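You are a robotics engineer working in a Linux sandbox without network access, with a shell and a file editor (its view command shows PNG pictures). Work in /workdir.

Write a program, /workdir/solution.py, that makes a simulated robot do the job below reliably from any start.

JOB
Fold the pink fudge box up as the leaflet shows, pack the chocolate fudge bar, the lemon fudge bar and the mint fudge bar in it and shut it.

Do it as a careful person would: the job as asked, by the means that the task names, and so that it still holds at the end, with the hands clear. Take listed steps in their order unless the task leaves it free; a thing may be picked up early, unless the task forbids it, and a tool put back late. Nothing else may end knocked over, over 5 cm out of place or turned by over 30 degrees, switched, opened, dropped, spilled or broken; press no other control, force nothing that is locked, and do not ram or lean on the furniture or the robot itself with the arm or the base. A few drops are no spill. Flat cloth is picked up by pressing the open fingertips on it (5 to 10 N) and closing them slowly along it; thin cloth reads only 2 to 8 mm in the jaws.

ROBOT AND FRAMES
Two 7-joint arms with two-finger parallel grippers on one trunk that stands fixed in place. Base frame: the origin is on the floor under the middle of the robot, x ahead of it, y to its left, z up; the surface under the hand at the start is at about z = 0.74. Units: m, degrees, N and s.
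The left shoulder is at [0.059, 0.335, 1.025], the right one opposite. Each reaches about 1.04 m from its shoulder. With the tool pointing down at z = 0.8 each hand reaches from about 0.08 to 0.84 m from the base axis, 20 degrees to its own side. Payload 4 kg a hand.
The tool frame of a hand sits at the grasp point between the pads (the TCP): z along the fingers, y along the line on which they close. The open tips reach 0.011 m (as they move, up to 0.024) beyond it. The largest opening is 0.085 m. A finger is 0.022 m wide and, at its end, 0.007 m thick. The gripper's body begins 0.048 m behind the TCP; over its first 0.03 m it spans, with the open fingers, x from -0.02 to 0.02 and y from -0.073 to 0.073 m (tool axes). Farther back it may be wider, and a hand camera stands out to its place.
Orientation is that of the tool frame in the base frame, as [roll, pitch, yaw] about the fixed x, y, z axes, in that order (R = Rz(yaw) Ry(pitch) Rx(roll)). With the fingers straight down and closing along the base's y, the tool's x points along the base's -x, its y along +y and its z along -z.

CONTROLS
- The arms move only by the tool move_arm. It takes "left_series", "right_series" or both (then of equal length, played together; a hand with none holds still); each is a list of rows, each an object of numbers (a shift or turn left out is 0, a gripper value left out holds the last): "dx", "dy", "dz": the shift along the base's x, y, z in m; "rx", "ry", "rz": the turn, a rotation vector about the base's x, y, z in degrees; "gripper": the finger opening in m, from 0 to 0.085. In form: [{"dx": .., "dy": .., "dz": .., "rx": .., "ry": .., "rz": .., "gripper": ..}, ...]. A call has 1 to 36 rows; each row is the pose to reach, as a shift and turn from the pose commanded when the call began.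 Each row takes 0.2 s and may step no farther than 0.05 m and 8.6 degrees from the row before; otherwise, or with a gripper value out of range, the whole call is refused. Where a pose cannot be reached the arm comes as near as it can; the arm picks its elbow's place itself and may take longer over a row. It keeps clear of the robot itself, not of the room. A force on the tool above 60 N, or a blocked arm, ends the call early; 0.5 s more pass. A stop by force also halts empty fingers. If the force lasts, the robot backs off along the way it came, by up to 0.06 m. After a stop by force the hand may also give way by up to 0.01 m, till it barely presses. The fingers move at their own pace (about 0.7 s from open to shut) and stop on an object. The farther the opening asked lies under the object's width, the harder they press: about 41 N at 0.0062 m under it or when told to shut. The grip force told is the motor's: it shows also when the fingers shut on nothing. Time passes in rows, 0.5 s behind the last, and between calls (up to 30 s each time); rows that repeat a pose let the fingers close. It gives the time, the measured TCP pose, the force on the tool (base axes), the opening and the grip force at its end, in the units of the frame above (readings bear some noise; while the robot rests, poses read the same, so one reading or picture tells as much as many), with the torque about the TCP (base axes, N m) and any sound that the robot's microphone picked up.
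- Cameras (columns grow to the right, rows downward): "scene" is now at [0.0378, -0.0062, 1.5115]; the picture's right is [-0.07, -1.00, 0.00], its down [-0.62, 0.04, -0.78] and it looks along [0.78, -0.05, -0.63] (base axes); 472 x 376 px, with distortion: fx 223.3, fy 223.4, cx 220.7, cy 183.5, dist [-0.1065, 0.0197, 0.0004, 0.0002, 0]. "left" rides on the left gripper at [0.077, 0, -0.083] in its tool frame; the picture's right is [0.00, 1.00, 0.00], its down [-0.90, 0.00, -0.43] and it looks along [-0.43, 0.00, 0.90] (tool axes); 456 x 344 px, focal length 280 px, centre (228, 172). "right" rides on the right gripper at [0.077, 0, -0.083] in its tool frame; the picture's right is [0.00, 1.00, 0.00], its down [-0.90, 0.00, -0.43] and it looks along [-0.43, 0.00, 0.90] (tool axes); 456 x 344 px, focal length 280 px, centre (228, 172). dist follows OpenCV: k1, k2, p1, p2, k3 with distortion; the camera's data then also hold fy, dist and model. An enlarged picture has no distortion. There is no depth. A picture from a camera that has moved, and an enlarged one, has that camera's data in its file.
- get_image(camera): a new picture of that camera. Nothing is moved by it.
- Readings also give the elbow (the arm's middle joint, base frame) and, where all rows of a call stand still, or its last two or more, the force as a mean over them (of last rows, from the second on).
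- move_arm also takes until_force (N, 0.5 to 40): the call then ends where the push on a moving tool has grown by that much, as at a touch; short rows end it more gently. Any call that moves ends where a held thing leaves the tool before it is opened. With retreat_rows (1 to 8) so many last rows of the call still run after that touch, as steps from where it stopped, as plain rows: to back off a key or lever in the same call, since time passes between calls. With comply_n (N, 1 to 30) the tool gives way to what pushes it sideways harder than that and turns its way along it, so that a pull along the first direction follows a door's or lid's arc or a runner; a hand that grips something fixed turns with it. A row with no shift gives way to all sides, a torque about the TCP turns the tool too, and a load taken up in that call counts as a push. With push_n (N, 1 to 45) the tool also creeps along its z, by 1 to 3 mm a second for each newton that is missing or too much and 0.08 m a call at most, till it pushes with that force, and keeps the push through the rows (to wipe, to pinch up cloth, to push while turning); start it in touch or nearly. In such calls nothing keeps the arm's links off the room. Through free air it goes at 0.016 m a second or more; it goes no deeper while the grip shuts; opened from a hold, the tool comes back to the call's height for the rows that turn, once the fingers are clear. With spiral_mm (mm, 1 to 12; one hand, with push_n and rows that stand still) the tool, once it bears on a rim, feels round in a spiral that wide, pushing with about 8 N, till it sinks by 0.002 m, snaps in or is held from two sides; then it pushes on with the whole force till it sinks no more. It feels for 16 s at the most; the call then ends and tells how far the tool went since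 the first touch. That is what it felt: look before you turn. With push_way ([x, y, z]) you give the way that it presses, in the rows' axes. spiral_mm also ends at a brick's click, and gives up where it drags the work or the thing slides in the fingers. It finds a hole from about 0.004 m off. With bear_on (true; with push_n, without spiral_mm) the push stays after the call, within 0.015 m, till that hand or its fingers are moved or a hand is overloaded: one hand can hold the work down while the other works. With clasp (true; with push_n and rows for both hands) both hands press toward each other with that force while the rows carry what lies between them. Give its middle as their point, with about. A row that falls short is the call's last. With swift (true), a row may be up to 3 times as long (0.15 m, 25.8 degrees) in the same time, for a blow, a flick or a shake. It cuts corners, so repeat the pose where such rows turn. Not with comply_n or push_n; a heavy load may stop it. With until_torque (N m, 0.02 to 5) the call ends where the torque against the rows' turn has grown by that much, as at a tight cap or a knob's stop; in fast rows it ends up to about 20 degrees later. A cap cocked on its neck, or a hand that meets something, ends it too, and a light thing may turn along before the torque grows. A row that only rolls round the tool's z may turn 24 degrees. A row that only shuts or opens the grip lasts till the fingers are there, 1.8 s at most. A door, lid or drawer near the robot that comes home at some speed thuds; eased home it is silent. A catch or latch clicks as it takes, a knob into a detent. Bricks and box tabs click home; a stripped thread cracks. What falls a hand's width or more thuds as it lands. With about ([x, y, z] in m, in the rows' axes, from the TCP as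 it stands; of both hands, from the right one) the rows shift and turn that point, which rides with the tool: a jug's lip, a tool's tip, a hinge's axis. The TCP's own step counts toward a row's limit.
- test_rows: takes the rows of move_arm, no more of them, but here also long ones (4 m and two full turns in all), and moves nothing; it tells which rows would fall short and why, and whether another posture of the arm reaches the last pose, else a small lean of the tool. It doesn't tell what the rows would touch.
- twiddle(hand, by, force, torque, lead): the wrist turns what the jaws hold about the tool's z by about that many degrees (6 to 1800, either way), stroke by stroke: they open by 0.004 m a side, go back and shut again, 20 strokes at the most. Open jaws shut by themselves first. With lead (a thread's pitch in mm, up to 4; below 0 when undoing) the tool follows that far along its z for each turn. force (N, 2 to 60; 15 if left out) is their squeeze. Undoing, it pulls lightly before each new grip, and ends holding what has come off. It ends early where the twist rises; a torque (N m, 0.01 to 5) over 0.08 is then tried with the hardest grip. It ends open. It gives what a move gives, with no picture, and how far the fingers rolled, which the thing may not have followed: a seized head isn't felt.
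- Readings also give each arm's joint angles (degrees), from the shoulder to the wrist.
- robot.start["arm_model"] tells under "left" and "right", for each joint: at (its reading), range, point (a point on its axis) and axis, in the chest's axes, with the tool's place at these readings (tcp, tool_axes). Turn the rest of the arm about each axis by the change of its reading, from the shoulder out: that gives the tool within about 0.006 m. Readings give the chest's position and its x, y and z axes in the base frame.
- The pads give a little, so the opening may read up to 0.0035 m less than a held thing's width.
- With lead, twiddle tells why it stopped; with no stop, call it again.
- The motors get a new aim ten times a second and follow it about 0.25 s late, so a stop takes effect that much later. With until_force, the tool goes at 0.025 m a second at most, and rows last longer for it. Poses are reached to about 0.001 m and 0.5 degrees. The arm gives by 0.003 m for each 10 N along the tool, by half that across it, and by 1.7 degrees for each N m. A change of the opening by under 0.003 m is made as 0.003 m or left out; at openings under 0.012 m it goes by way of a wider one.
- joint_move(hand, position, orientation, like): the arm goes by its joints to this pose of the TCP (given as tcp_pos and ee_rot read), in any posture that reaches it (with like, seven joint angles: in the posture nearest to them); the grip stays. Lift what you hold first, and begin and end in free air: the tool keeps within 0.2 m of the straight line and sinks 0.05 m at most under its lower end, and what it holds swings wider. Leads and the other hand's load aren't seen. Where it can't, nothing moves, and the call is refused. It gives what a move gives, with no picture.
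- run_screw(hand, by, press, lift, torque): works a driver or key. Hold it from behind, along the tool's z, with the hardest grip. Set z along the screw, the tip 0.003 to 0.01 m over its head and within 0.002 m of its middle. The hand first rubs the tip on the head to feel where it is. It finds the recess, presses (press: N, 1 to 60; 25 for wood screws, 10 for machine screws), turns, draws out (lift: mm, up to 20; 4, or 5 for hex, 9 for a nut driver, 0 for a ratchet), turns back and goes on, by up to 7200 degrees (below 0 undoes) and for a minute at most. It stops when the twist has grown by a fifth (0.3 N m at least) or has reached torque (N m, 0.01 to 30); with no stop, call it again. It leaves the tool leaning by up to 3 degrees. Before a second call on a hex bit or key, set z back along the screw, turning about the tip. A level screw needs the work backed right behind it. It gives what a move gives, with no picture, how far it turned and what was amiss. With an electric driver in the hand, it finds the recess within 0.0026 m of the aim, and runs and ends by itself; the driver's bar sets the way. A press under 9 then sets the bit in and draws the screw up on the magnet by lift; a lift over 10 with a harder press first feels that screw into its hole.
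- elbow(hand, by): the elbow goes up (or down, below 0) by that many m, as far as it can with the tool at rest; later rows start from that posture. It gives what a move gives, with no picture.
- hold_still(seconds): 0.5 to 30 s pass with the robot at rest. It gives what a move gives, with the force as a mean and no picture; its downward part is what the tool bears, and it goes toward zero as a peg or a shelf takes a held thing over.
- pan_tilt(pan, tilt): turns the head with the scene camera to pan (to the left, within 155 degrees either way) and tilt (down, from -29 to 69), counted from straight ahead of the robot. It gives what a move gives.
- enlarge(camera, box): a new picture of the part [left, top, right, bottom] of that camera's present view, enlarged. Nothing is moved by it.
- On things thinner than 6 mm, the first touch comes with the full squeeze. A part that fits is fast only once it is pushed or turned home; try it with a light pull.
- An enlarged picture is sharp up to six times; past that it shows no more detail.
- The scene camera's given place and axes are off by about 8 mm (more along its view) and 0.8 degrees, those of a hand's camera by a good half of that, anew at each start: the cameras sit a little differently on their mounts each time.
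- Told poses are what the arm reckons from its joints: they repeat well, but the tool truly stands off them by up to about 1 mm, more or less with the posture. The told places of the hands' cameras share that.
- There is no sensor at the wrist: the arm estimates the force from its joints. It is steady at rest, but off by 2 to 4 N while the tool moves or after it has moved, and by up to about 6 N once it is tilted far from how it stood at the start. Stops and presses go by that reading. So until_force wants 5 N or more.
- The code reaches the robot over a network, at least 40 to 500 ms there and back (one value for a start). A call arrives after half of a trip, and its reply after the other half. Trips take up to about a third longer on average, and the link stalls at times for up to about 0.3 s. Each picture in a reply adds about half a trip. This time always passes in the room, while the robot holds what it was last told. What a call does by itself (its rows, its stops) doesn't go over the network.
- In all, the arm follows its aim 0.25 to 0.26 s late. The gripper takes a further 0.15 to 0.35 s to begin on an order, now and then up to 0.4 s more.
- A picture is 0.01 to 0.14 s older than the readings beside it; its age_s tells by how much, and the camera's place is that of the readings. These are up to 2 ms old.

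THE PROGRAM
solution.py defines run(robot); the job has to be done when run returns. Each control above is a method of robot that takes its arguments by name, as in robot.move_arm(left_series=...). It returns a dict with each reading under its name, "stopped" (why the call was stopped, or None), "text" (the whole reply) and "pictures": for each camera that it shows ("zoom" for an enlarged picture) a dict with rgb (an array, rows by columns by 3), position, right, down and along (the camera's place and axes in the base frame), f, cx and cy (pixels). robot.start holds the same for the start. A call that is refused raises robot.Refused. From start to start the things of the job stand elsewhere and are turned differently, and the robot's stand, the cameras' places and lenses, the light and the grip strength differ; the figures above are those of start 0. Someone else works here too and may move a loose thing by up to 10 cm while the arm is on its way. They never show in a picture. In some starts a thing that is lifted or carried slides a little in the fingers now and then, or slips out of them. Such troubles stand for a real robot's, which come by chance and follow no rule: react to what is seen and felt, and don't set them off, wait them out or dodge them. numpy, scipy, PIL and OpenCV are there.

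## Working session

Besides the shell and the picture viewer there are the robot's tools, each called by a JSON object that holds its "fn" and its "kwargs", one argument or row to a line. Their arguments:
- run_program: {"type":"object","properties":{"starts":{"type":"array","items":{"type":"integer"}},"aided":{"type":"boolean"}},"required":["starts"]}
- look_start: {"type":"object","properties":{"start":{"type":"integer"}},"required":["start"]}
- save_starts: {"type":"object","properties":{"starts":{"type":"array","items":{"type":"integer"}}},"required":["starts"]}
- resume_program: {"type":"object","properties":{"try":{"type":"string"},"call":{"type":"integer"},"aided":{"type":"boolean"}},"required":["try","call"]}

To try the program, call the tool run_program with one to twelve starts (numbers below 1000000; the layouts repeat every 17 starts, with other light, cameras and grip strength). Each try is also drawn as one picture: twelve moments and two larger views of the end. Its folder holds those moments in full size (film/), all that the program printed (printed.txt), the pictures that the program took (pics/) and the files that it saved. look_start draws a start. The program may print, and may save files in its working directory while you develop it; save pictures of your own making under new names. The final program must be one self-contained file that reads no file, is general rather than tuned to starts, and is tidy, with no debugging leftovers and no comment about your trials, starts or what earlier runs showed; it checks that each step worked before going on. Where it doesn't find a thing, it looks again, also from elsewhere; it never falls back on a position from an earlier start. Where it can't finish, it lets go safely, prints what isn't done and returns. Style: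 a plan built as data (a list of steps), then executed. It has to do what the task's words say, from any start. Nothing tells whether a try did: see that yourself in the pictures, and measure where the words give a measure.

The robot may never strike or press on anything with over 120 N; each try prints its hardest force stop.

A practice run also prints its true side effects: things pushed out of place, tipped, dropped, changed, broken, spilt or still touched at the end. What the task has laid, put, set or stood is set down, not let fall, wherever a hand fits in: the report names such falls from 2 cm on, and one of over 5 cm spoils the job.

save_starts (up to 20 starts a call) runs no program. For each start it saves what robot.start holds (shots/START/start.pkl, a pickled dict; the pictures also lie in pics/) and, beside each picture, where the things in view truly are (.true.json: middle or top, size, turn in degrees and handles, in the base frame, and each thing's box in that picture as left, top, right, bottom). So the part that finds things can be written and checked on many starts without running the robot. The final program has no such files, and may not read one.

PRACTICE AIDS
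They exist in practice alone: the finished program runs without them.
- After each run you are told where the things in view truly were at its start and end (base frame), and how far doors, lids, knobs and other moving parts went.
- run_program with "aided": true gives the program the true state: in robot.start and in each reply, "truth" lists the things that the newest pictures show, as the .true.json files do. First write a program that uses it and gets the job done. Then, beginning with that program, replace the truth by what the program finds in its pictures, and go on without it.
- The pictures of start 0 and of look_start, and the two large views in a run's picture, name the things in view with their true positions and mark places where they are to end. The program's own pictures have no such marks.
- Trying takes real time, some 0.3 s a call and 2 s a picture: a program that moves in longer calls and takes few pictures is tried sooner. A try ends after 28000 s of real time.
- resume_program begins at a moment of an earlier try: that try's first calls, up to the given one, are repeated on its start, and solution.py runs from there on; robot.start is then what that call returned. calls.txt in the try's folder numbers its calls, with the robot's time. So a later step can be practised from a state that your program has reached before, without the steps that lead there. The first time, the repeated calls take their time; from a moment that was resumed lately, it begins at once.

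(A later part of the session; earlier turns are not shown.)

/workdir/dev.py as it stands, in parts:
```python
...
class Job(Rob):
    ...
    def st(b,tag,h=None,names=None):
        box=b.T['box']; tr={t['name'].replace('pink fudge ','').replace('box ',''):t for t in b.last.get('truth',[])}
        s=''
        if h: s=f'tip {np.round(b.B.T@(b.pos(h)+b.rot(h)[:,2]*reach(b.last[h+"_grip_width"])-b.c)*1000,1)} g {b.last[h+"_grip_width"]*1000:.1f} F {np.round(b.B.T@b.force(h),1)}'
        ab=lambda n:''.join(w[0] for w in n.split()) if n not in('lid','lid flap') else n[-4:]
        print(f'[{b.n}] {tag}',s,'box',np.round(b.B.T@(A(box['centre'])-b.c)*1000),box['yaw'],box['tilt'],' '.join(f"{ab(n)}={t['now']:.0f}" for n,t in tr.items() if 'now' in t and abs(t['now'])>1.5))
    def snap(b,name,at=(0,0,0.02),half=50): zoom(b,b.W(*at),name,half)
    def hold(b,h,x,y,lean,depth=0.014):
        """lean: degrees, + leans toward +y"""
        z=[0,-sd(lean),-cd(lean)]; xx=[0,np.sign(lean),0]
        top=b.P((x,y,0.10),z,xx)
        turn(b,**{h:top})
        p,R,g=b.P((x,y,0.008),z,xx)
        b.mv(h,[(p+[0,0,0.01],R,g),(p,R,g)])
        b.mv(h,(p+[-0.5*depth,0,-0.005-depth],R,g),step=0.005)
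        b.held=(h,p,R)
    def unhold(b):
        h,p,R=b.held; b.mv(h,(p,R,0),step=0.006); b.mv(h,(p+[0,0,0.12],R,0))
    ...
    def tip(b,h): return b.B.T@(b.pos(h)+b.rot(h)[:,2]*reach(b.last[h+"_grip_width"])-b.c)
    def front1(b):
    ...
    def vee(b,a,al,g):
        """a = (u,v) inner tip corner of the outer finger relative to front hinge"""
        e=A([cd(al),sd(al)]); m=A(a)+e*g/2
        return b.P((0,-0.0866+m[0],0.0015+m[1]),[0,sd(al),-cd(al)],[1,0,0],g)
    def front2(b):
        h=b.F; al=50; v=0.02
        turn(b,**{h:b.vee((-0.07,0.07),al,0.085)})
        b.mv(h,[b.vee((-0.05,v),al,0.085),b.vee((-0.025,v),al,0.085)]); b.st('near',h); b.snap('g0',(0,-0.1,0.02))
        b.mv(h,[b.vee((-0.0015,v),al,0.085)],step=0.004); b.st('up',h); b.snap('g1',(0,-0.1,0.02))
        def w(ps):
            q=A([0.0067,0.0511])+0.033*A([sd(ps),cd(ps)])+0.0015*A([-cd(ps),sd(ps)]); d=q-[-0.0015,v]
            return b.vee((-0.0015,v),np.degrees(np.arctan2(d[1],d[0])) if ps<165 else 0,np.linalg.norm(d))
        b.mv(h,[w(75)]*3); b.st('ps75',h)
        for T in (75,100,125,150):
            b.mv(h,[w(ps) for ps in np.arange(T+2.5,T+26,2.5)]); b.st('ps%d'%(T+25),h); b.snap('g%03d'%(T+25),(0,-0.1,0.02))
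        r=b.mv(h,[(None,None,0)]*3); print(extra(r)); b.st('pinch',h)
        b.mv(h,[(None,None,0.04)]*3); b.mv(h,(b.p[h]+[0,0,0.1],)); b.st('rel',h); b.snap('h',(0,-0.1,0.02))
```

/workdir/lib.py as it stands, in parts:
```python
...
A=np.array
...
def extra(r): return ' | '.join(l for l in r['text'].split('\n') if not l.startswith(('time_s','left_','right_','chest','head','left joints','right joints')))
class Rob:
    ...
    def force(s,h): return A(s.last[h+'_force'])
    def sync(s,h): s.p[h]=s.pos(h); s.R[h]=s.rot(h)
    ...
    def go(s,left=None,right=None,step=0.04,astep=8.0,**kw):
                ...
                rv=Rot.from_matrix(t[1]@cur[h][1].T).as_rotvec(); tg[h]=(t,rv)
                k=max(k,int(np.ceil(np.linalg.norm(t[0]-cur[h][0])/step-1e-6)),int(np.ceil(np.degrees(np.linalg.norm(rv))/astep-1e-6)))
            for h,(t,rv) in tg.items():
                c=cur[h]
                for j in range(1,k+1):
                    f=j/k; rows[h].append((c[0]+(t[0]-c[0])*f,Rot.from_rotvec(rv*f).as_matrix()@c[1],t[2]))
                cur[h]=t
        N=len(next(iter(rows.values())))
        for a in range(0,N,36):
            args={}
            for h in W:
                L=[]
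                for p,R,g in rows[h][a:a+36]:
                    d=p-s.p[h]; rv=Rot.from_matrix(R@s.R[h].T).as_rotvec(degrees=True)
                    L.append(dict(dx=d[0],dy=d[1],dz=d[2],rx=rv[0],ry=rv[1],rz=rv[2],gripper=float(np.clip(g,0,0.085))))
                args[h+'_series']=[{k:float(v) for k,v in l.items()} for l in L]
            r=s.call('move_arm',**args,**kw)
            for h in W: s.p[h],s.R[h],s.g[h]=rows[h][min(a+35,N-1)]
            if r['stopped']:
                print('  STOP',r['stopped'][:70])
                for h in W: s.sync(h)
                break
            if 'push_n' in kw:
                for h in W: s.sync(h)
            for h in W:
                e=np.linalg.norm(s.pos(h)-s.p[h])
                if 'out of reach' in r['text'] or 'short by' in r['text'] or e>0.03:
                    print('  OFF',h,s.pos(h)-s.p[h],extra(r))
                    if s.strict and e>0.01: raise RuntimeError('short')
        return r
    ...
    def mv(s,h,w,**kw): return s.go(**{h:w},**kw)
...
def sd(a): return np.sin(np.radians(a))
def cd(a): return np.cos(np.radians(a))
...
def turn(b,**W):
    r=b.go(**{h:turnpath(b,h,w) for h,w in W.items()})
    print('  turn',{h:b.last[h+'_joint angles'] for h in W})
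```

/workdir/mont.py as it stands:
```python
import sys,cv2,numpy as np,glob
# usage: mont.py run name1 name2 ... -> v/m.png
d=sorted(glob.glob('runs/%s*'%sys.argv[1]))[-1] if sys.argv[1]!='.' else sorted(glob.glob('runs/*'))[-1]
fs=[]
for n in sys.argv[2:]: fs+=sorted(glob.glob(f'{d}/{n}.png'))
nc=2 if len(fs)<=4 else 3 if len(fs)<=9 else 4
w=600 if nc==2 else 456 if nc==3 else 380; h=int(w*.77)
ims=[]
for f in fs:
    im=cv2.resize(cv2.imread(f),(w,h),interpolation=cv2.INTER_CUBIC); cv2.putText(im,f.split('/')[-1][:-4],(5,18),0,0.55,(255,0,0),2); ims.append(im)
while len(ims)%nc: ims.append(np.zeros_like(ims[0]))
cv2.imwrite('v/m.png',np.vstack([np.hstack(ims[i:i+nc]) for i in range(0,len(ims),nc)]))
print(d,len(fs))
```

{"fn": "resume_program", "kwargs": {
  "try": "runs/019_start16",
  "call": 51,
  "aided": true
}}

```text
start 16: the program ran to its end; ended at 235 s after 41 calls; force stops 1, the hardest at 60 N; side effects: none; picture: runs/023_start16/film.png
truly, at the start (base frame, m): pink fudge box middle [0.571, -0.003, 0.741], turned 173.0 degrees; chocolate fudge bar middle [0.808, 0.163, 0.753], turned -80.0 degrees; pink fudge box inside top [0.571, -0.005, 0.743], turned 173.0 degrees; lemon fudge bar middle [0.806, 0.007, 0.753], turned -93.0 degrees; mint fudge bar middle [0.805, -0.129, 0.753], turned -101.0 degrees; pink fudge box inner wall middle [0.593, 0.165, 0.741], turned to -0.0 degrees (shut 90.0, open 0.0); pink fudge box wall top middle [0.589, 0.137, 0.741], turned to -0.0 degrees (shut 90.0, open 0.0); pink fudge box right front ear middle [0.479, 0.123, 0.741], turned to -0.0 degrees (shut 90.0, open 0.0); pink fudge box front wall middle [0.586, 0.109, 0.741], turned to -0.0 degrees (shut 90.0, open 0.0); letter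 o tile middle [0.678, 0.493, 0.753], turned -81.0 degrees; pink fudge box right lid wing middle [0.446, -0.211, 0.741], turned to 0.0 degrees (shut 90.0, open 0.0); pink fudge box right back ear middle [0.451, -0.1, 0.741], turned to 0.0 degrees (shut 90.0, open 0.0); pink fudge box left front ear middle [0.692, 0.095, 0.741], turned to -0.0 degrees (shut 90.0, open 0.0); pink fudge box lid middle [0.543, -0.22, 0.741], turned to 0.0 degrees (shut 90.0, open 0.0); letter t tile middle [0.743, 0.493, 0.753], turned -81.0 degrees; pink fudge box back wall middle [0.557, -0.114, 0.741], turned to -0.0 degrees (shut 90.0, open 0.0)
truly, at the end (base frame, m): pink fudge box middle [0.571, 0.005, 0.741], turned 172.0 degrees; chocolate fudge bar middle [0.808, 0.163, 0.753], turned -80.0 degrees; pink fudge box inside top [0.571, 0.003, 0.743], turned 172.0 degrees; lemon fudge bar middle [0.806, 0.007, 0.753], turned -93.0 degrees; mint fudge bar middle [0.805, -0.129, 0.753], turned -101.0 degrees; pink fudge box inner wall middle [0.587, 0.116, 0.807], turned to 70.2 degrees (shut 90.0, open 0.0); pink fudge box wall top middle [0.588, 0.126, 0.783], turned to -0.3 degrees (shut 90.0, open 0.0); pink fudge box front wall middle [0.586, 0.107, 0.761], turned to 49.6 degrees (shut 90.0, open 0.0); pink fudge box left front ear middle [0.639, 0.079, 0.772], turned to 90.1 degrees (shut 90.0, open 0.0); pink fudge box right front ear middle [0.526, 0.095, 0.772], turned to 91.1 degrees (shut 90.0, open 0.0); pink fudge box left side middle [0.656, -0.007, 0.767], turned to 80.0 degrees (shut 90.0, open 0.0); pink fudge box right side middle [0.486, 0.017, 0.767], turned to 79.5 degrees (shut 90.0, open 0.0); pink fudge box left back ear middle [0.617, -0.084, 0.772], turned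 to 93.2 degrees (shut 90.0, open 0.0); pink fudge box right back ear middle [0.502, -0.07, 0.772], turned to 88.3 degrees (shut 90.0, open 0.0); pink fudge box back wall middle [0.556, -0.106, 0.742], turned to 0.9 degrees (shut 90.0, open 0.0); pink fudge box lid middle [0.541, -0.212, 0.742], turned to -1.1 degrees (shut 90.0, open 0.0)
truly, parts that move: pink fudge box inner wall turns from 90 (shut) to 0 (open) degrees: -0 at the start, -0 to 135.3 on the way, 70.2 at the end; pink fudge box wall top turns from 90 (shut) to 0 (open) degrees: -0 at the start, -2.3 to 11.5 on the way, -0.3 at the end; pink fudge box right front ear turns from 90 (shut) to 0 (open) degrees: -0 at the start, -0 to 129.2 on the way, 91.1 at the end; pink fudge box front wall turns from 90 (shut) to 0 (open) degrees: -0 at the start, -0 to 90.3 on the way, 49.6 at the end; pink fudge box right lid wing turns from 90 (shut) to 0 (open) degrees: 0 at the start, 0 to 0 on the way, 0 at the end; pink fudge box right back ear turns from 90 (shut) to 0 (open) degrees: 0 at the start, 0 to 88.8 on the way, 88.3 at the end; pink fudge box left front ear turns from 90 (shut) to 0 (open) degrees: -0 at the start, -0 to 128.3 on the way, 90.1 at the end; pink fudge box lid turns from 90 (shut) to 0 (open) degrees: 0 at the start, -1.1 to 0 on the way, -1.1 at the end
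.6, 58.9, -96.4]}
[9] top tip [  -0.  -119.6   29. ] g 19.9 F [-2.1 -4.3  1.2] box [-0.  1.  1.] 172.0 0 iw=135 fw=4 wt=11 rfe=91 lfe=90 lbe=94 rbe=89 rs=75 ls=75
[11] down tip [  -0.1 -160.7    0.5] g 19.9 F [-1.4 -3.9  1.1] box [1. 1. 1.] 172.0 0 iw=87 wt=3 lbe=94 rbe=89 rs=75 ls=75 rfe=91 lfe=90
[12] probe tip [   0.3 -156.     0.6] g 19.9 F [ -0.1 -14.5   3. ] box [1. 1. 1.] 172.0 0 iw=93 wt=3 lbe=94 rbe=89 rs=75 ls=75 rfe=91 lfe=90
L 0.058425631850612544
[13] pre tip [   0.3 -156.     0.6] g 19.9 F [ -0.1 -14.3   3. ] box [1. 1. 1.] 172.0 0 iw=93 wt=3 lbe=94 rbe=89 rs=75 ls=75 rfe=91 lfe=90
[15] 48 tip [   0.3 -140.8   38.8] g 19.9 F [  3.1 -16.7   8.2] box [1. 1. 1.] 172.0 0 iw=81 wt=3 fw=41 lbe=94 rbe=89 rfe=91 lfe=90 rs=75 ls=75
[18] 90 tip [  0.2 -97.8  47.6] g 19.9 F [-0.  -4.   1.6] box [1. 1. 1.] 172.0 0 iw=74 fw=90 rfe=96 lfe=96 lbe=94 rbe=89 rs=75 ls=75
[20] rel tip [   0.6 -160.9  100.5] g 19.9 F [-0.8 -0.9 -0.5] box [1. 1. 1.] 172.0 0 iw=74 lbe=94 rbe=89 rs=75 ls=75 fw=50 rfe=91 lfe=90
  turn {'left': [-9.2, 54.7, -9.4, 80.8, -46.3, 65.5, -141.1]}
[23] near tip [  0.1 -84.1  54.2] g 85.0 F [-1.7 -1.6  0.3] box [1. 1. 1.] 172.0 0 iw=74 fw=50 rfe=91 lfe=90 lbe=94 rbe=89 rs=75 ls=75
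[25] up tip [ -0.1 -62.9  55.5] g 85.0 F [-0.1 -5.6  0.4] box [1. 1. 1.] 172.0 0 iw=74 fw=78 rfe=91 lfe=90 lbe=94 rbe=89 rs=75 ls=75
[27] ps75 tip [ -0.3 -76.   40.3] g 60.1 F [-1.4 -7.6 -0.1] box [1. 1. 1.] 172.0 0 iw=83 fw=61 lfe=90 rfe=91 lbe=94 rbe=89 rs=75 ls=75
[28] ps100 tip [ -0.4 -74.1  33.2] g 52.3 F [-1.8 -9.1 -0.4] box [1. 1. 1.] 172.0 0 iw=97 fw=62 lfe=90 rfe=91 lbe=94 rbe=89 rs=75 ls=75
[30] ps125 tip [ -0.2 -71.6  29.1] g 49.1 F [-1.6 -4.2 -0.6] box [1. 1. 1.] 172.0 0 iw=104 wt=-2 fw=69 lfe=101 rfe=102 lbe=94 rbe=89 rs=76 ls=76
[32] ps150 tip [  0.2 -69.9  25.4] g 49.1 F [-3.1  4.1 -0.2] box [ 1. -2.  1.] 172.0 0 iw=105 wt=-2 fw=80 lfe=118 rfe=119 lbe=94 rbe=89 rs=82 ls=82
[34] ps175 tip [  0.8 -71.8  23.2] g 49.1 F [-2.2  8.4 -0.4] box [ 2. -6.  2.] 172.0 0 iw=105 fw=86 lfe=128 rfe=129 lbe=94 rbe=89 rs=87 ls=87

[36] pinch tip [  0.7 -72.2  23.5] g 49.1 F [-1.6  7.6 -0.5] box [ 2. -6.  2.] 172.0 0 iw=105 fw=85 lfe=128 rfe=129 lbe=94 rbe=89 rs=88 ls=88
  STOP stopped in row 3 (right hand): the force on the tool passed its limit 
[38] rel tip [ -1.8 -82.3 109.2] g 37.8 F [-1.6 -1.   1.3] box [ 0. -8.  1.] 172.0 0 rbe=88 iw=70 lbe=93 rs=80 ls=80 fw=50 lfe=90 rfe=91
[41] end  box [ 0. -8.  1.] 172.0 0 iw=70 fw=50 lfe=90 rfe=91 ls=80 rs=80 lbe=93 rbe=88
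```

```bash
cd /workdir; python3 mont.py . e 'f[0-9]*' g0 g1 'g1??' h
```

```text
runs/023_start16 12
```

View /workdir/v/m.png

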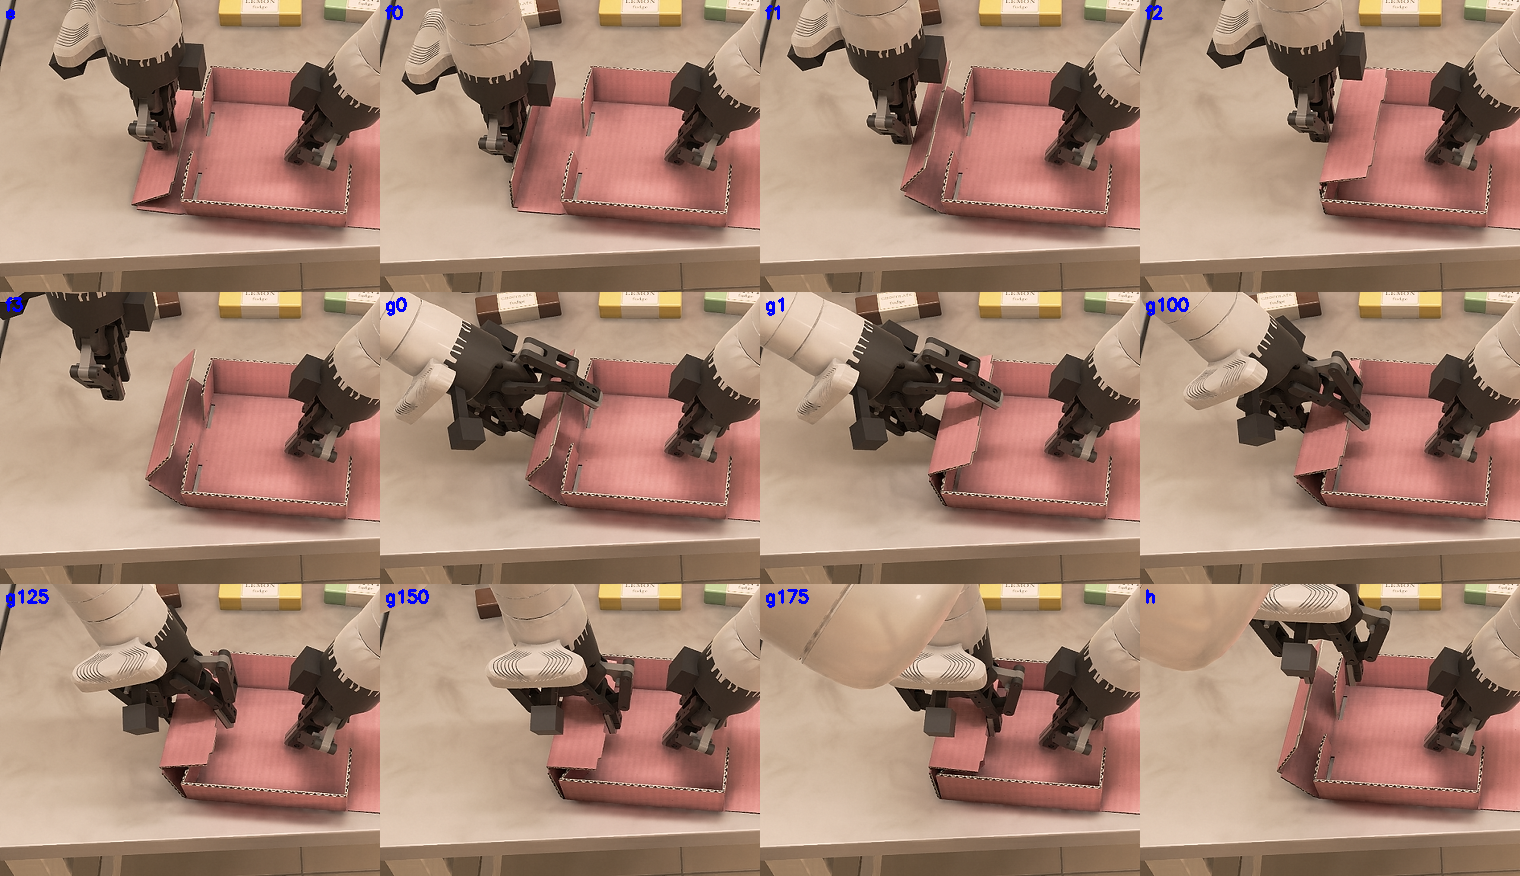

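```bash
cd /workdir
grep -n "" runs/023*/calls.txt | sed -n '66,78p'; cat runs/012*/printed.txt | head -30
python3 - <<'E'
s=open('dev.py').read()
s=s[:s.index('    def front2(b):')]
s+='''    def front2(b):
        h=b.F; al=45; r=0.036; ov=0.004
        turn(b,**{h:b.vee((-0.07,0.07),al,0.085)})
        arc=lambda t: b.vee((-r*cd(t)-0.0015+ov*max(0,t-50)/40,r*sd(t)),al,0.085)
        b.mv(h,[b.vee((-0.055,0.024),al,0.085)]+[arc(t) for t in range(40,91,5)]+[arc(90)]); b.st('up',h); b.snap('g1',(0,-0.1,0.02))
        def w(ps):
            p2=np.interp(ps,[120,180],[0,90])
            q=A([0.0067*sd(p2),0.0511+0.0067*cd(p2)])+0.028*A([sd(ps),cd(ps)])+0.0015*A([-cd(ps),sd(ps)])
            a=A([-0.0015,min(r,q[1])]); d=q-a
            return b.vee(a+[np.interp(ps,[90,150],[ov,0]),0],np.degrees(np.arctan2(d[1],d[0])),np.linalg.norm(d))
        b.mv(h,[b.vee((-0.0015+ov,r),al,g) for g in np.arange(0.081,0.043,-0.004)]+[w(75)]); b.st('ps75',h)
        for T in (75,100,125,150):
            b.mv(h,[w(ps) for ps in np.arange(T+2.5,T+26,2.5)]); b.st('ps%d'%(T+25),h); b.snap('g%03d'%(T+25),(0,-0.1,0.02))
        r=b.mv(h,[(None,None,0)]*3); print(extra(r)); b.st('pinch',h); b.snap('g2',(0,-0.1,0.02))
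        b.mv(h,[(None,None,0.04)]*3); b.mv(h,(b.p[h]+[0,0,0.1],)); b.st('rel',h); b.snap('h',(0,-0.1,0.02))
'''
open('dev.py','w').write(s)
E
cat > solution.py <<'E'
import sys
sys.path.insert(0,'/workdir')
from dev import *
def run(robot):
    b=Job(robot)
    b.hold(b.K,0,0.02,25)
    b.front1(); b.front2(); b.unhold(); b.st('end')
E
```

```text
66:66 195.6 s move_arm
67:67 195.7 s enlarge
68:68 197.8 s move_arm
69:69 202.5 s hold_still
70:70 202.6 s enlarge
71:71 204.9 s move_arm
72:72 205.1 s enlarge
73:73 210.6 s move_arm
74:74 212.6 s move_arm
75:75 212.7 s enlarge
76:76 214.6 s move_arm
77:77 214.8 s enlarge
78:78 216.7 s move_arm
dict_keys(['stopped', 'text', 'time_s', 'left_tcp_pos', 'left_ee_rot', 'left_force', 'left_mean force', 'left_ft_torque', 'left_grip_width', 'left_grip_force', 'left_joint angles', 'left_elbow', 'right_tcp_pos', 'right_ee_rot', 'right_force', 'right_mean force', 'right_ft_torque', 'right_grip_width', 'right_grip_force', 'right_joint angles', 'right_elbow', 'chest position', 'chest axes', 'head pan, tilt', 'truth', 'pictures', 'arm_model'])
rel [159.7079  30.4944  20.4003] [-2.0533  1.1974 -1.8   ] [0.618, 0.044, 0.741] 0 [57.0, 0.0, 0.1]
10s [159.4124  30.3968  20.2709] [-2.0533  1.1974 -1.5   ] [0.618, 0.044, 0.741] 0 [57.0, 0.0, 0.1]
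top 150 [55.171  29.6936 29.3003] [2.5544 2.3675 2.    ] [0.618, 0.044, 0.741] 0 [135.4, -1.7, -1.7]
rel [159.7235  29.8864  20.3003] [-3.2508 -0.8559  0.4   ] [0.618, 0.044, 0.741] 0 [70.4, -1.2, -1.2]
10s [159.2299  29.8166  20.1709] [-4.2844 -0.3067  0.1   ] [0.618, 0.044, 0.741] 0 [70.4, -1.2, -1.2]
top 150 [55.5531 30.0479 28.1709] [ 2.0239 -0.6884  3.3   ] [0.618, 0.044, 0.741] 0 [135.9, -2.7, -2.7]
held [55.1709 30.2026 28.1709] [ 1.0615 -0.3511  3.1   ] [0.618, 0.044, 0.741] 0 [136.0, -3.0, -3.0]
rel [159.496   30.4232  20.5003] [-3.1132  0.8415 -0.7   ] [0.618, 0.044, 0.741] 0 [80.7, -1.1, -1.1]
10s [159.1153  30.4386  20.4709] [-3.2973  0.9683 -0.7   ] [0.618, 0.044, 0.741] 0 [80.7, -1.1, -1.1]
top 170 [48.7183 29.3677 23.648 ] [ 6.8666  2.8723 15.    ] [0.62, 0.045, 0.741] 0 [145.3, -23.0, -23.0]
rel [159.1851  29.8862  20.0297] [-1.442  -0.2013 -0.5   ] [0.62, 0.045, 0.741] 0 [83.7, -9.8, -9.8]
10s [158.8045  29.9016  20.0003] [-1.5395 -0.8945  0.1   ] [0.62, 0.045, 0.741] 0 [83.7, -9.8, -9.7]
top 185 [46.6086 29.8877 17.7075] [ 7.7546  4.1613 17.2   ] [0.62, 0.045, 0.741] 0 [155.7, -57.3, -57.2]
rel [159.8628  30.4262  19.8297] [-3.6158 -2.0164  0.    ] [0.62, 0.045, 0.741] 0 [88.7, -34.2, -34.2]
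10s [159.2562  30.2421  20.3003] [-4.0119 -1.9607  0.6   ] [0.62, 0.045, 0.741] 0 [88.7, -34.2, -34.2]
```

{"fn": "resume_program", "kwargs": {
  "try": "runs/019_start16",
  "call": 51,
  "aided": true
}}

```text
start 16: the program ran to its end; ended at 238 s after 40 calls; force stops 0; side effects: none; picture: runs/024_start16/film.png
truly, at the start (base frame, m): pink fudge box middle [0.571, -0.003, 0.741], turned 173.0 degrees; chocolate fudge bar middle [0.808, 0.163, 0.753], turned -80.0 degrees; pink fudge box inside top [0.571, -0.005, 0.743], turned 173.0 degrees; lemon fudge bar middle [0.806, 0.007, 0.753], turned -93.0 degrees; mint fudge bar middle [0.805, -0.129, 0.753], turned -101.0 degrees; pink fudge box inner wall middle [0.593, 0.165, 0.741], turned to -0.0 degrees (shut 90.0, open 0.0); pink fudge box wall top middle [0.589, 0.137, 0.741], turned to -0.0 degrees (shut 90.0, open 0.0); pink fudge box right front ear middle [0.479, 0.123, 0.741], turned to -0.0 degrees (shut 90.0, open 0.0); pink fudge box front wall middle [0.586, 0.109, 0.741], turned to -0.0 degrees (shut 90.0, open 0.0); letter o tile middle [0.678, 0.493, 0.753], turned -81.0 degrees; pink fudge box right lid wing middle [0.446, -0.211, 0.741], turned to 0.0 degrees (shut 90.0, open 0.0); pink fudge box right back ear middle [0.451, -0.1, 0.741], turned to 0.0 degrees (shut 90.0, open 0.0); pink fudge box left front ear middle [0.692, 0.095, 0.741], turned to -0.0 degrees (shut 90.0, open 0.0); pink fudge box lid middle [0.543, -0.22, 0.741], turned to 0.0 degrees (shut 90.0, open 0.0); letter t tile middle [0.743, 0.493, 0.753], turned -81.0 degrees; pink fudge box back wall middle [0.557, -0.114, 0.741], turned to -0.0 degrees (shut 90.0, open 0.0)
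truly, at the end (base frame, m): pink fudge box middle [0.571, -0.004, 0.741], turned 172.0 degrees; chocolate fudge bar middle [0.808, 0.163, 0.753], turned -80.0 degrees; pink fudge box inside top [0.57, -0.006, 0.743], turned 172.0 degrees; lemon fudge bar middle [0.806, 0.007, 0.753], turned -93.0 degrees; mint fudge bar middle [0.805, -0.129, 0.753], turned -101.0 degrees; pink fudge box inner wall middle [0.585, 0.091, 0.799], turned to 78.8 degrees (shut 90.0, open 0.0); pink fudge box wall top middle [0.588, 0.113, 0.785], turned to 23.1 degrees (shut 90.0, open 0.0); pink fudge box front wall middle [0.586, 0.097, 0.762], turned to 52.6 degrees (shut 90.0, open 0.0); pink fudge box right front ear middle [0.526, 0.088, 0.772], turned to 87.1 degrees (shut 90.0, open 0.0); pink fudge box left front ear middle [0.639, 0.071, 0.772], turned to 87.8 degrees (shut 90.0, open 0.0); pink fudge box left back ear middle [0.616, -0.093, 0.772], turned to 93.5 degrees (shut 90.0, open 0.0); pink fudge box right back ear middle [0.501, -0.079, 0.772], turned to 88.6 degrees (shut 90.0, open 0.0); pink fudge box left side middle [0.656, -0.017, 0.767], turned to 80.0 degrees (shut 90.0, open 0.0); pink fudge box right side middle [0.485, 0.008, 0.767], turned to 79.5 degrees (shut 90.0, open 0.0); pink fudge box back wall middle [0.554, -0.115, 0.741], turned to 0.0 degrees (shut 90.0, open 0.0); pink fudge box lid middle [0.538, -0.221, 0.742], turned to -0.0 degrees (shut 90.0, open 0.0)
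truly, parts that move: pink fudge box inner wall turns from 90 (shut) to 0 (open) degrees: -0 at the start, -0 to 135.3 on the way, 78.8 at the end; pink fudge box wall top turns from 90 (shut) to 0 (open) degrees: -0 at the start, -0 to 45.6 on the way, 23.1 at the end; pink fudge box right front ear turns from 90 (shut) to 0 (open) degrees: -0 at the start, -0 to 98.8 on the way, 87.1 at the end; pink fudge box front wall turns from 90 (shut) to 0 (open) degrees: -0 at the start, -0 to 92.3 on the way, 52.6 at the end; pink fudge box right lid wing turns from 90 (shut) to 0 (open) degrees: 0 at the start, 0 to 0 on the way, 0 at the end; pink fudge box right back ear turns from 90 (shut) to 0 (open) degrees: 0 at the start, 0 to 88.8 on the way, 88.6 at the end; pink fudge box left front ear turns from 90 (shut) to 0 (open) degrees: -0 at the start, -0 to 98.7 on the way, 87.8 at the end; pink fudge box lid turns from 90 (shut) to 0 (open) degrees: 0 at the start, -0.2 to 0 on the way, -0 at the end
  turn {'right': [27.8, 40.9, 14.6, 89.5, -44.9, 48.3, -85.4]}
  turn {'left': [10.6, 42.6, -3.5, 78.5, 2.6, 58.9, -96.4]}
[9] top tip [  -0.  -119.6   29. ] g 19.9 F [-2.1 -4.3  1.2] box [-0.  1.  1.] 172.0 0 iw=135 fw=4 wt=11 rfe=91 lfe=90 lbe=94 rbe=89 rs=75 ls=75
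[11] down tip [  -0.1 -160.7    0.5] g 19.9 F [-1.4 -3.9  1.1] box [1. 1. 1.] 172.0 0 iw=87 wt=3 lbe=94 rbe=89 rs=75 ls=75 rfe=91 lfe=90
[12] probe tip [   0.3 -156.     0.6] g 19.9 F [ -0.1 -14.5   3. ] box [1. 1. 1.] 172.0 0 iw=93 wt=3 lbe=94 rbe=89 rs=75 ls=75 rfe=91 lfe=90
L 0.058425631850612544
[13] pre tip [   0.3 -156.     0.6] g 19.9 F [ -0.1 -14.3   3. ] box [1. 1. 1.] 172.0 0 iw=93 wt=3 lbe=94 rbe=89 rs=75 ls=75 rfe=91 lfe=90
[15] 48 tip [   0.3 -140.8   38.8] g 19.9 F [  3.1 -16.7   8.2] box [1. 1. 1.] 172.0 0 iw=81 wt=3 fw=41 lbe=94 rbe=89 rfe=91 lfe=90 rs=75 ls=75
[18] 90 tip [  0.2 -97.8  47.6] g 19.9 F [-0.  -4.   1.6] box [1. 1. 1.] 172.0 0 iw=74 fw=90 rfe=96 lfe=96 lbe=94 rbe=89 rs=75 ls=75
[20] rel tip [   0.5 -160.3  100.1] g 19.9 F [-0.8 -2.   0. ] box [1. 1. 1.] 172.0 0 iw=74 lbe=94 rbe=89 rs=75 ls=75 fw=50 rfe=91 lfe=90
  turn {'left': [-5.4, 52.4, -6.4, 81.3, -45.0, 63.8, -144.0]}
[23] up tip [ -0.2 -55.1  67.7] g 85.0 F [-0.1 -5.8  0.1] box [1. 1. 1.] 172.0 0 iw=72 fw=91 rfe=96 lfe=96 lbe=94 rbe=89 rs=75 ls=75
[25] ps75 tip [  0.2 -70.7  53.7] g 42.5 F [-2.5 -3.4 -0.2] box [1. 1. 1.] 172.0 0 iw=71 fw=92 rfe=98 lfe=98 lbe=94 rbe=89 rs=75 ls=75
  STOP stopped in row 9 (left hand): the held thing left the tool; the comman
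[26] ps100 tip [  0.4 -69.3  54.7] g 35.5 F [-2.4 -1.5  1.8] box [0. 4. 1.] 172.0 0 wt=3 iw=79 fw=90 rfe=95 lfe=95 lbe=94 rbe=89 ls=76 rs=76
[28] ps125 tip [ -0.  -66.6  54.8] g 30.4 F [ 7.   2.4 22.3] box [0. 4. 1.] 172.0 0 iw=90 fw=92 lfe=99 rfe=99 lbe=94 rbe=89 ls=78 rs=78
[30] ps150 tip [ -1.1 -69.1  54.7] g 26.1 F [ 9.3  3.9 34.5] box [0. 4. 1.] 171.0 0 iw=99 fw=92 lfe=98 rfe=98 lbe=94 rbe=89 rs=81 ls=81
[32] ps175 tip [ -4.  -77.6  36.9] g 16.0 F [ 0.9  3.1 17. ] box [-0.  2.  1.] 171.0 0 wt=30 iw=125 fw=90 lfe=90 rfe=90 rbe=89 lbe=94 rs=86 ls=86

[34] pinch tip [ -4.2 -79.6  34. ] g 12.1 F [-0.3  0.5 13.9] box [-1.  2.  1.] 171.0 0 wt=44 iw=125 fw=90 lfe=90 rfe=90 rbe=89 lbe=94 rs=87 ls=87
[37] rel tip [ -0.9 -82.3 126.5] g 40.2 F [-1.4 -1.2 -1.1] box [-1.  1.  1.] 172.0 0 lbe=94 rbe=89 iw=79 rs=80 ls=80 wt=23 rfe=87 lfe=88 fw=53
[40] end  box [-1.  1.  1.] 172.0 0 iw=79 wt=23 fw=53 rfe=87 lfe=88 lbe=94 rbe=89 ls=80 rs=80
```

```bash
cd /workdir; python3 mont.py . g1 'g1??' g2 h
```

```text
runs/024_start16 7
```

View /workdir/v/m.png

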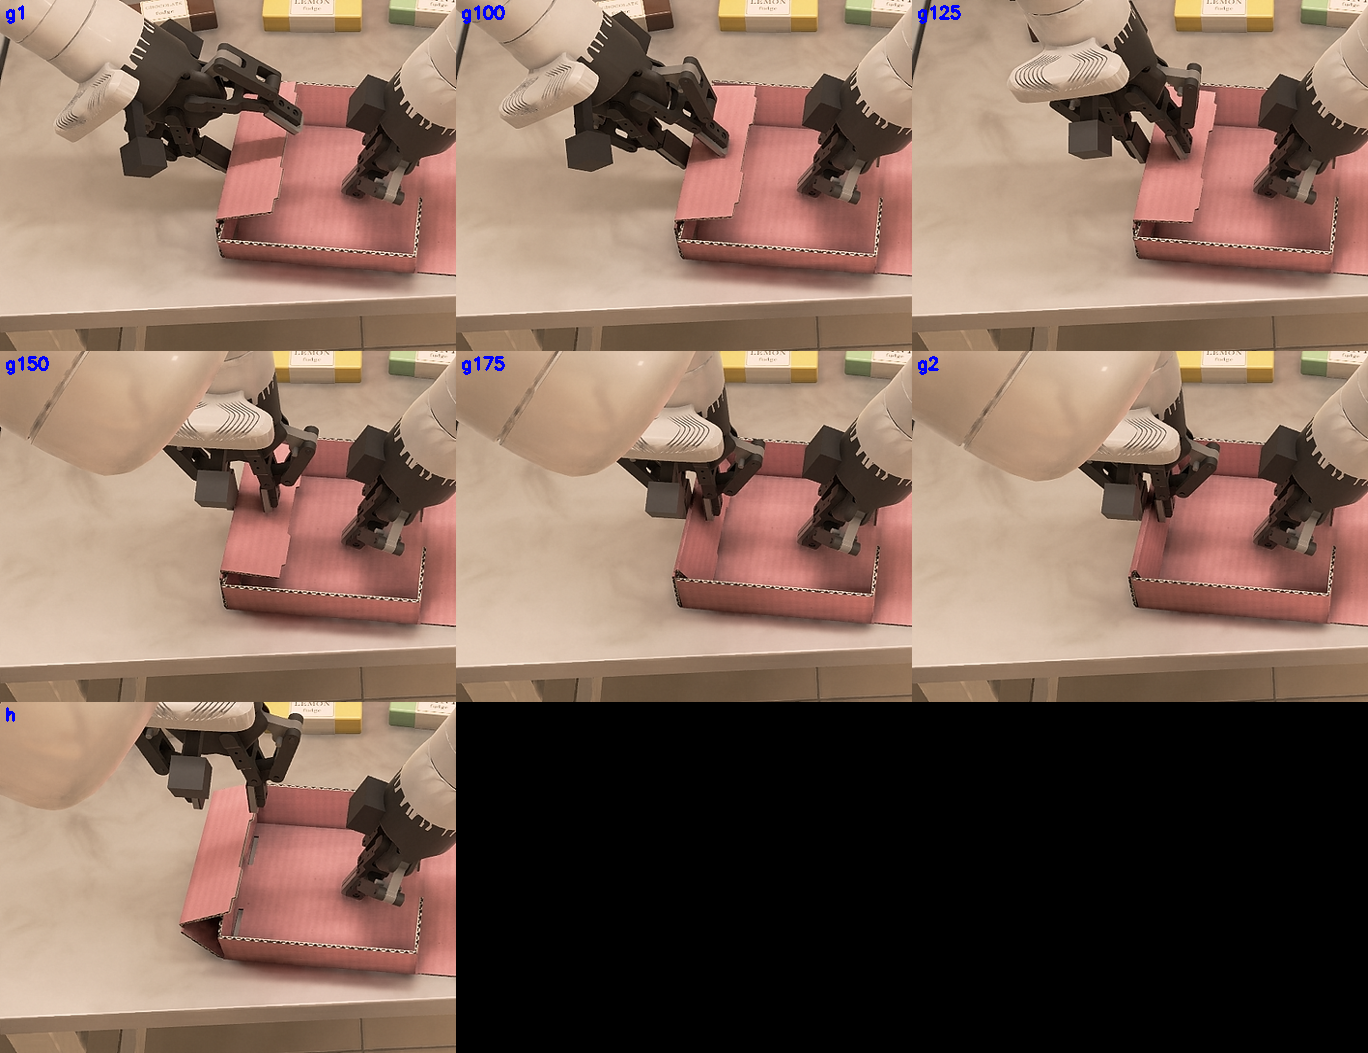

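```bash
cd /workdir
python3 - <<'E'
s=open('lib.py').read()
s=s.replace("""        for a in range(0,N,36):
            args={}""","""        a=-36
        while a+36<N:
            a+=36; args={}""")
s=s.replace("""                for h in W: s.sync(h)
                break
""","""                for h in W: s.sync(h)
                if 'held thing' in r['stopped']:
                    import re
                    a+=min(int(re.search(r'row (\\d+)',r['stopped']).group(1)),N-a-1)-36; continue
                break
""")
open('lib.py','w').write(s)
s=open('dev.py').read()
s=s.replace("""        b.mv(h,(p+[-0.5*depth,0,-0.005-depth],R,g),step=0.005)
""","""        r=b.mv(h,[(p,R,g)]*8,push_n=22,push_way=[0,0,-1],bear_on=True); print(extra(r),b.force(h),b.tip(h))
""")
s=s[:s.index('    def front2(b):')]
s+='''    def front2(b):
        h=b.F; al=45; r=0.036; ov=0.002
        turn(b,**{h:b.vee((-0.07,0.07),al,0.085)})
        arc=lambda t: b.vee((-r*cd(t)-0.0015+ov*max(0,t-50)/40,r*sd(t)),al,0.085)
        b.mv(h,[b.vee((-0.055,0.024),al,0.085)]+[arc(t) for t in range(40,91,5)]+[arc(90)]); b.st('up',h); b.snap('g1',(0,-0.1,0.02))
        def w(ps):
            p2=np.interp(ps,[120,180],[0,90])
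            q=A([0.0067*sd(p2),0.0511+0.0067*cd(p2)])+np.interp(ps,[100,170],[0.035,0.04])*A([sd(ps),cd(ps)])+0.0015*A([-cd(ps),sd(ps)])
            a=A([-0.0015,min(r,q[1])]); d=q-a
            return b.vee(a+[np.interp(ps,[90,150],[ov,0]),0],np.degrees(np.arctan2(d[1],d[0])),np.linalg.norm(d))
        b.mv(h,[b.vee((-0.0015+ov,r),al,g) for g in np.arange(0.081,0.05,-0.004)]+[w(75)]); b.st('ps75',h)
        for T in (75,100,125,150):
            r_=b.mv(h,[w(ps) for ps in np.arange(T+2.5,T+26,2.5)]); b.st('ps%d'%(T+25),h); print(extra(r_),b.force(b.K)); b.snap('g%03d'%(T+25),(0,-0.1,0.02))
        r=b.mv(h,[(None,None,0)]*3); print(extra(r)); b.st('pinch',h); b.snap('g2',(0,-0.1,0.02))
        b.mv(h,[(None,None,0.04)]*3); b.mv(h,(b.p[h]+[0,0,0.1],)); b.st('rel',h); b.snap('h',(0,-0.1,0.02))
'''
open('dev.py','w').write(s)
E
cat > solution.py <<'E'
import sys
sys.path.insert(0,'/workdir')
from dev import *
def run(robot):
    b=Job(robot)
    b.mv(b.K,(b.p[b.K]+[0,0,0.03],))
    b.hold(b.K,0,0.02,25)
    b.front2(); b.unhold(); b.st('end')
E
```

```text
(no output)
```

{"fn": "resume_program", "kwargs": {
  "try": "runs/024_start16",
  "call": 72,
  "aided": true
}}

```text
start 16: the program ran to its end; ended at 246 s after 24 calls; force stops 0; side effects: none; picture: runs/025_start16/film.png
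truly, at the start (base frame, m): pink fudge box middle [0.571, -0.003, 0.741], turned 173.0 degrees; chocolate fudge bar middle [0.808, 0.163, 0.753], turned -80.0 degrees; pink fudge box inside top [0.571, -0.005, 0.743], turned 173.0 degrees; lemon fudge bar middle [0.806, 0.007, 0.753], turned -93.0 degrees; mint fudge bar middle [0.805, -0.129, 0.753], turned -101.0 degrees; pink fudge box inner wall middle [0.593, 0.165, 0.741], turned to -0.0 degrees (shut 90.0, open 0.0); pink fudge box wall top middle [0.589, 0.137, 0.741], turned to -0.0 degrees (shut 90.0, open 0.0); pink fudge box right front ear middle [0.479, 0.123, 0.741], turned to -0.0 degrees (shut 90.0, open 0.0); pink fudge box front wall middle [0.586, 0.109, 0.741], turned to -0.0 degrees (shut 90.0, open 0.0); letter o tile middle [0.678, 0.493, 0.753], turned -81.0 degrees; pink fudge box right lid wing middle [0.446, -0.211, 0.741], turned to 0.0 degrees (shut 90.0, open 0.0); pink fudge box right back ear middle [0.451, -0.1, 0.741], turned to 0.0 degrees (shut 90.0, open 0.0); pink fudge box left front ear middle [0.692, 0.095, 0.741], turned to -0.0 degrees (shut 90.0, open 0.0); pink fudge box lid middle [0.543, -0.22, 0.741], turned to 0.0 degrees (shut 90.0, open 0.0); letter t tile middle [0.743, 0.493, 0.753], turned -81.0 degrees; pink fudge box back wall middle [0.557, -0.114, 0.741], turned to -0.0 degrees (shut 90.0, open 0.0)
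truly, at the end (base frame, m): pink fudge box middle [0.571, -0.003, 0.741], turned 172.0 degrees; chocolate fudge bar middle [0.808, 0.163, 0.753], turned -80.0 degrees; pink fudge box inside top [0.57, -0.005, 0.743], turned 172.0 degrees; lemon fudge bar middle [0.806, 0.007, 0.753], turned -93.0 degrees; mint fudge bar middle [0.805, -0.129, 0.753], turned -101.0 degrees; pink fudge box inner wall middle [0.585, 0.09, 0.797], turned to 78.8 degrees (shut 90.0, open 0.0); pink fudge box wall top middle [0.588, 0.113, 0.785], turned to 28.9 degrees (shut 90.0, open 0.0); pink fudge box front wall middle [0.586, 0.098, 0.762], turned to 52.4 degrees (shut 90.0, open 0.0); pink fudge box right front ear middle [0.526, 0.089, 0.772], turned to 87.0 degrees (shut 90.0, open 0.0); pink fudge box left front ear middle [0.639, 0.072, 0.772], turned to 87.3 degrees (shut 90.0, open 0.0); pink fudge box right back ear middle [0.501, -0.078, 0.772], turned to 88.7 degrees (shut 90.0, open 0.0); pink fudge box left back ear middle [0.616, -0.092, 0.772], turned to 93.6 degrees (shut 90.0, open 0.0); pink fudge box right side middle [0.485, 0.009, 0.767], turned to 79.5 degrees (shut 90.0, open 0.0); pink fudge box left side middle [0.656, -0.016, 0.767], turned to 80.0 degrees (shut 90.0, open 0.0); pink fudge box back wall middle [0.554, -0.115, 0.742], turned to 0.1 degrees (shut 90.0, open 0.0); pink fudge box lid middle [0.538, -0.22, 0.742], turned to -0.1 degrees (shut 90.0, open 0.0)
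truly, parts that move: pink fudge box inner wall turns from 90 (shut) to 0 (open) degrees: -0 at the start, -0 to 135.3 on the way, 78.8 at the end; pink fudge box wall top turns from 90 (shut) to 0 (open) degrees: -0 at the start, -0 to 57.8 on the way, 28.9 at the end; pink fudge box right front ear turns from 90 (shut) to 0 (open) degrees: -0 at the start, -0 to 99.4 on the way, 87 at the end; pink fudge box front wall turns from 90 (shut) to 0 (open) degrees: -0 at the start, -0 to 92.3 on the way, 52.4 at the end; pink fudge box right lid wing turns from 90 (shut) to 0 (open) degrees: 0 at the start, 0 to 0 on the way, 0 at the end; pink fudge box right back ear turns from 90 (shut) to 0 (open) degrees: 0 at the start, 0 to 88.8 on the way, 88.7 at the end; pink fudge box left front ear turns from 90 (shut) to 0 (open) degrees: -0 at the start, -0 to 99.4 on the way, 87.3 at the end; pink fudge box lid turns from 90 (shut) to 0 (open) degrees: 0 at the start, -0.2 to 0 on the way, -0.1 at the end
  turn {'right': [27.3, 42.2, 13.4, 91.0, -45.6, 46.4, -84.2]}
 [-8.6 -3.5 23.1] [0.0049 0.0196 0.0068]
  turn {'left': [-5.9, 52.5, -7.4, 81.3, -44.2, 63.5, -144.4]}
[7] up tip [ -0.3 -57.4  67.4] g 85.0 F [-1.3 -5.1 -2.5] box [-1. -1.  1.] 172.0 0 iw=72 fw=90 rfe=95 lfe=95 rbe=89 lbe=94 rs=75 ls=75
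[9] ps75 tip [ -0.5 -69.7  54.1] g 47.6 F [-3.1 -3.5 -0.5] box [-1. -1.  1.] 172.0 0 iw=71 fw=92 rfe=97 lfe=96 rbe=89 lbe=94 rs=75 ls=75
[10] ps100 tip [ -0.5 -68.7  54.1] g 40.6 F [ 1.5 -5.7 11.9] box [-1. -1.  1.] 172.0 0 wt=4 iw=78 fw=92 rfe=99 lfe=99 rbe=89 lbe=94 rs=76 ls=76
 [-7.4 -2.9 21. ]
[12] ps125 tip [ -0.9 -68.2  56.4] g 35.9 F [ 8.  -7.2 27.8] box [-1. -1.  1.] 172.0 0 iw=87 wt=5 fw=92 rfe=99 lfe=99 rbe=89 lbe=94 rs=79 ls=79
 [-7.3 -2.9 21.6]
[14] ps150 tip [ -1.5 -70.3  53. ] g 33.5 F [11.4 -2.1 45. ] box [-1. -1.  1.] 172.0 0 iw=100 fw=92 rfe=97 lfe=97 rbe=89 lbe=94 rs=81 ls=81
 [-7.  -2.8 21.6]
[16] ps175 tip [ -1.5 -81.6  20.4] g 14.8 F [-0.1 -3.8 12.3] box [-1. -1.  1.] 172.0 0 wt=46 iw=123 fw=90 rfe=90 lfe=90 rbe=89 lbe=94 rs=87 ls=87
 [-7.7 -2.8 22.9]

[18] pinch tip [ -1.4 -84.4  17.9] g 9.4 F [-2.7 -5.5  7.2] box [-1. -1.  1.] 172.0 0 iw=122 wt=58 fw=91 rfe=90 lfe=90 rbe=89 lbe=94 rs=88 ls=88
[21] rel tip [ -0.4 -82.1 115.7] g 40.2 F [-1.2 -2.3  0.6] box [-1. -1.  1.] 172.0 0 rbe=89 lbe=94 iw=79 rs=80 ls=80 wt=29 fw=52 rfe=87 lfe=87
[24] end  box [-2. -1.  1.] 172.0 0 iw=79 wt=29 fw=52 rfe=87 lfe=87 rbe=89 lbe=94 rs=80 ls=80
```

```bash
cd /workdir; python3 mont.py . g1 'g1??' g2 h
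```

```text
runs/025_start16 7
```

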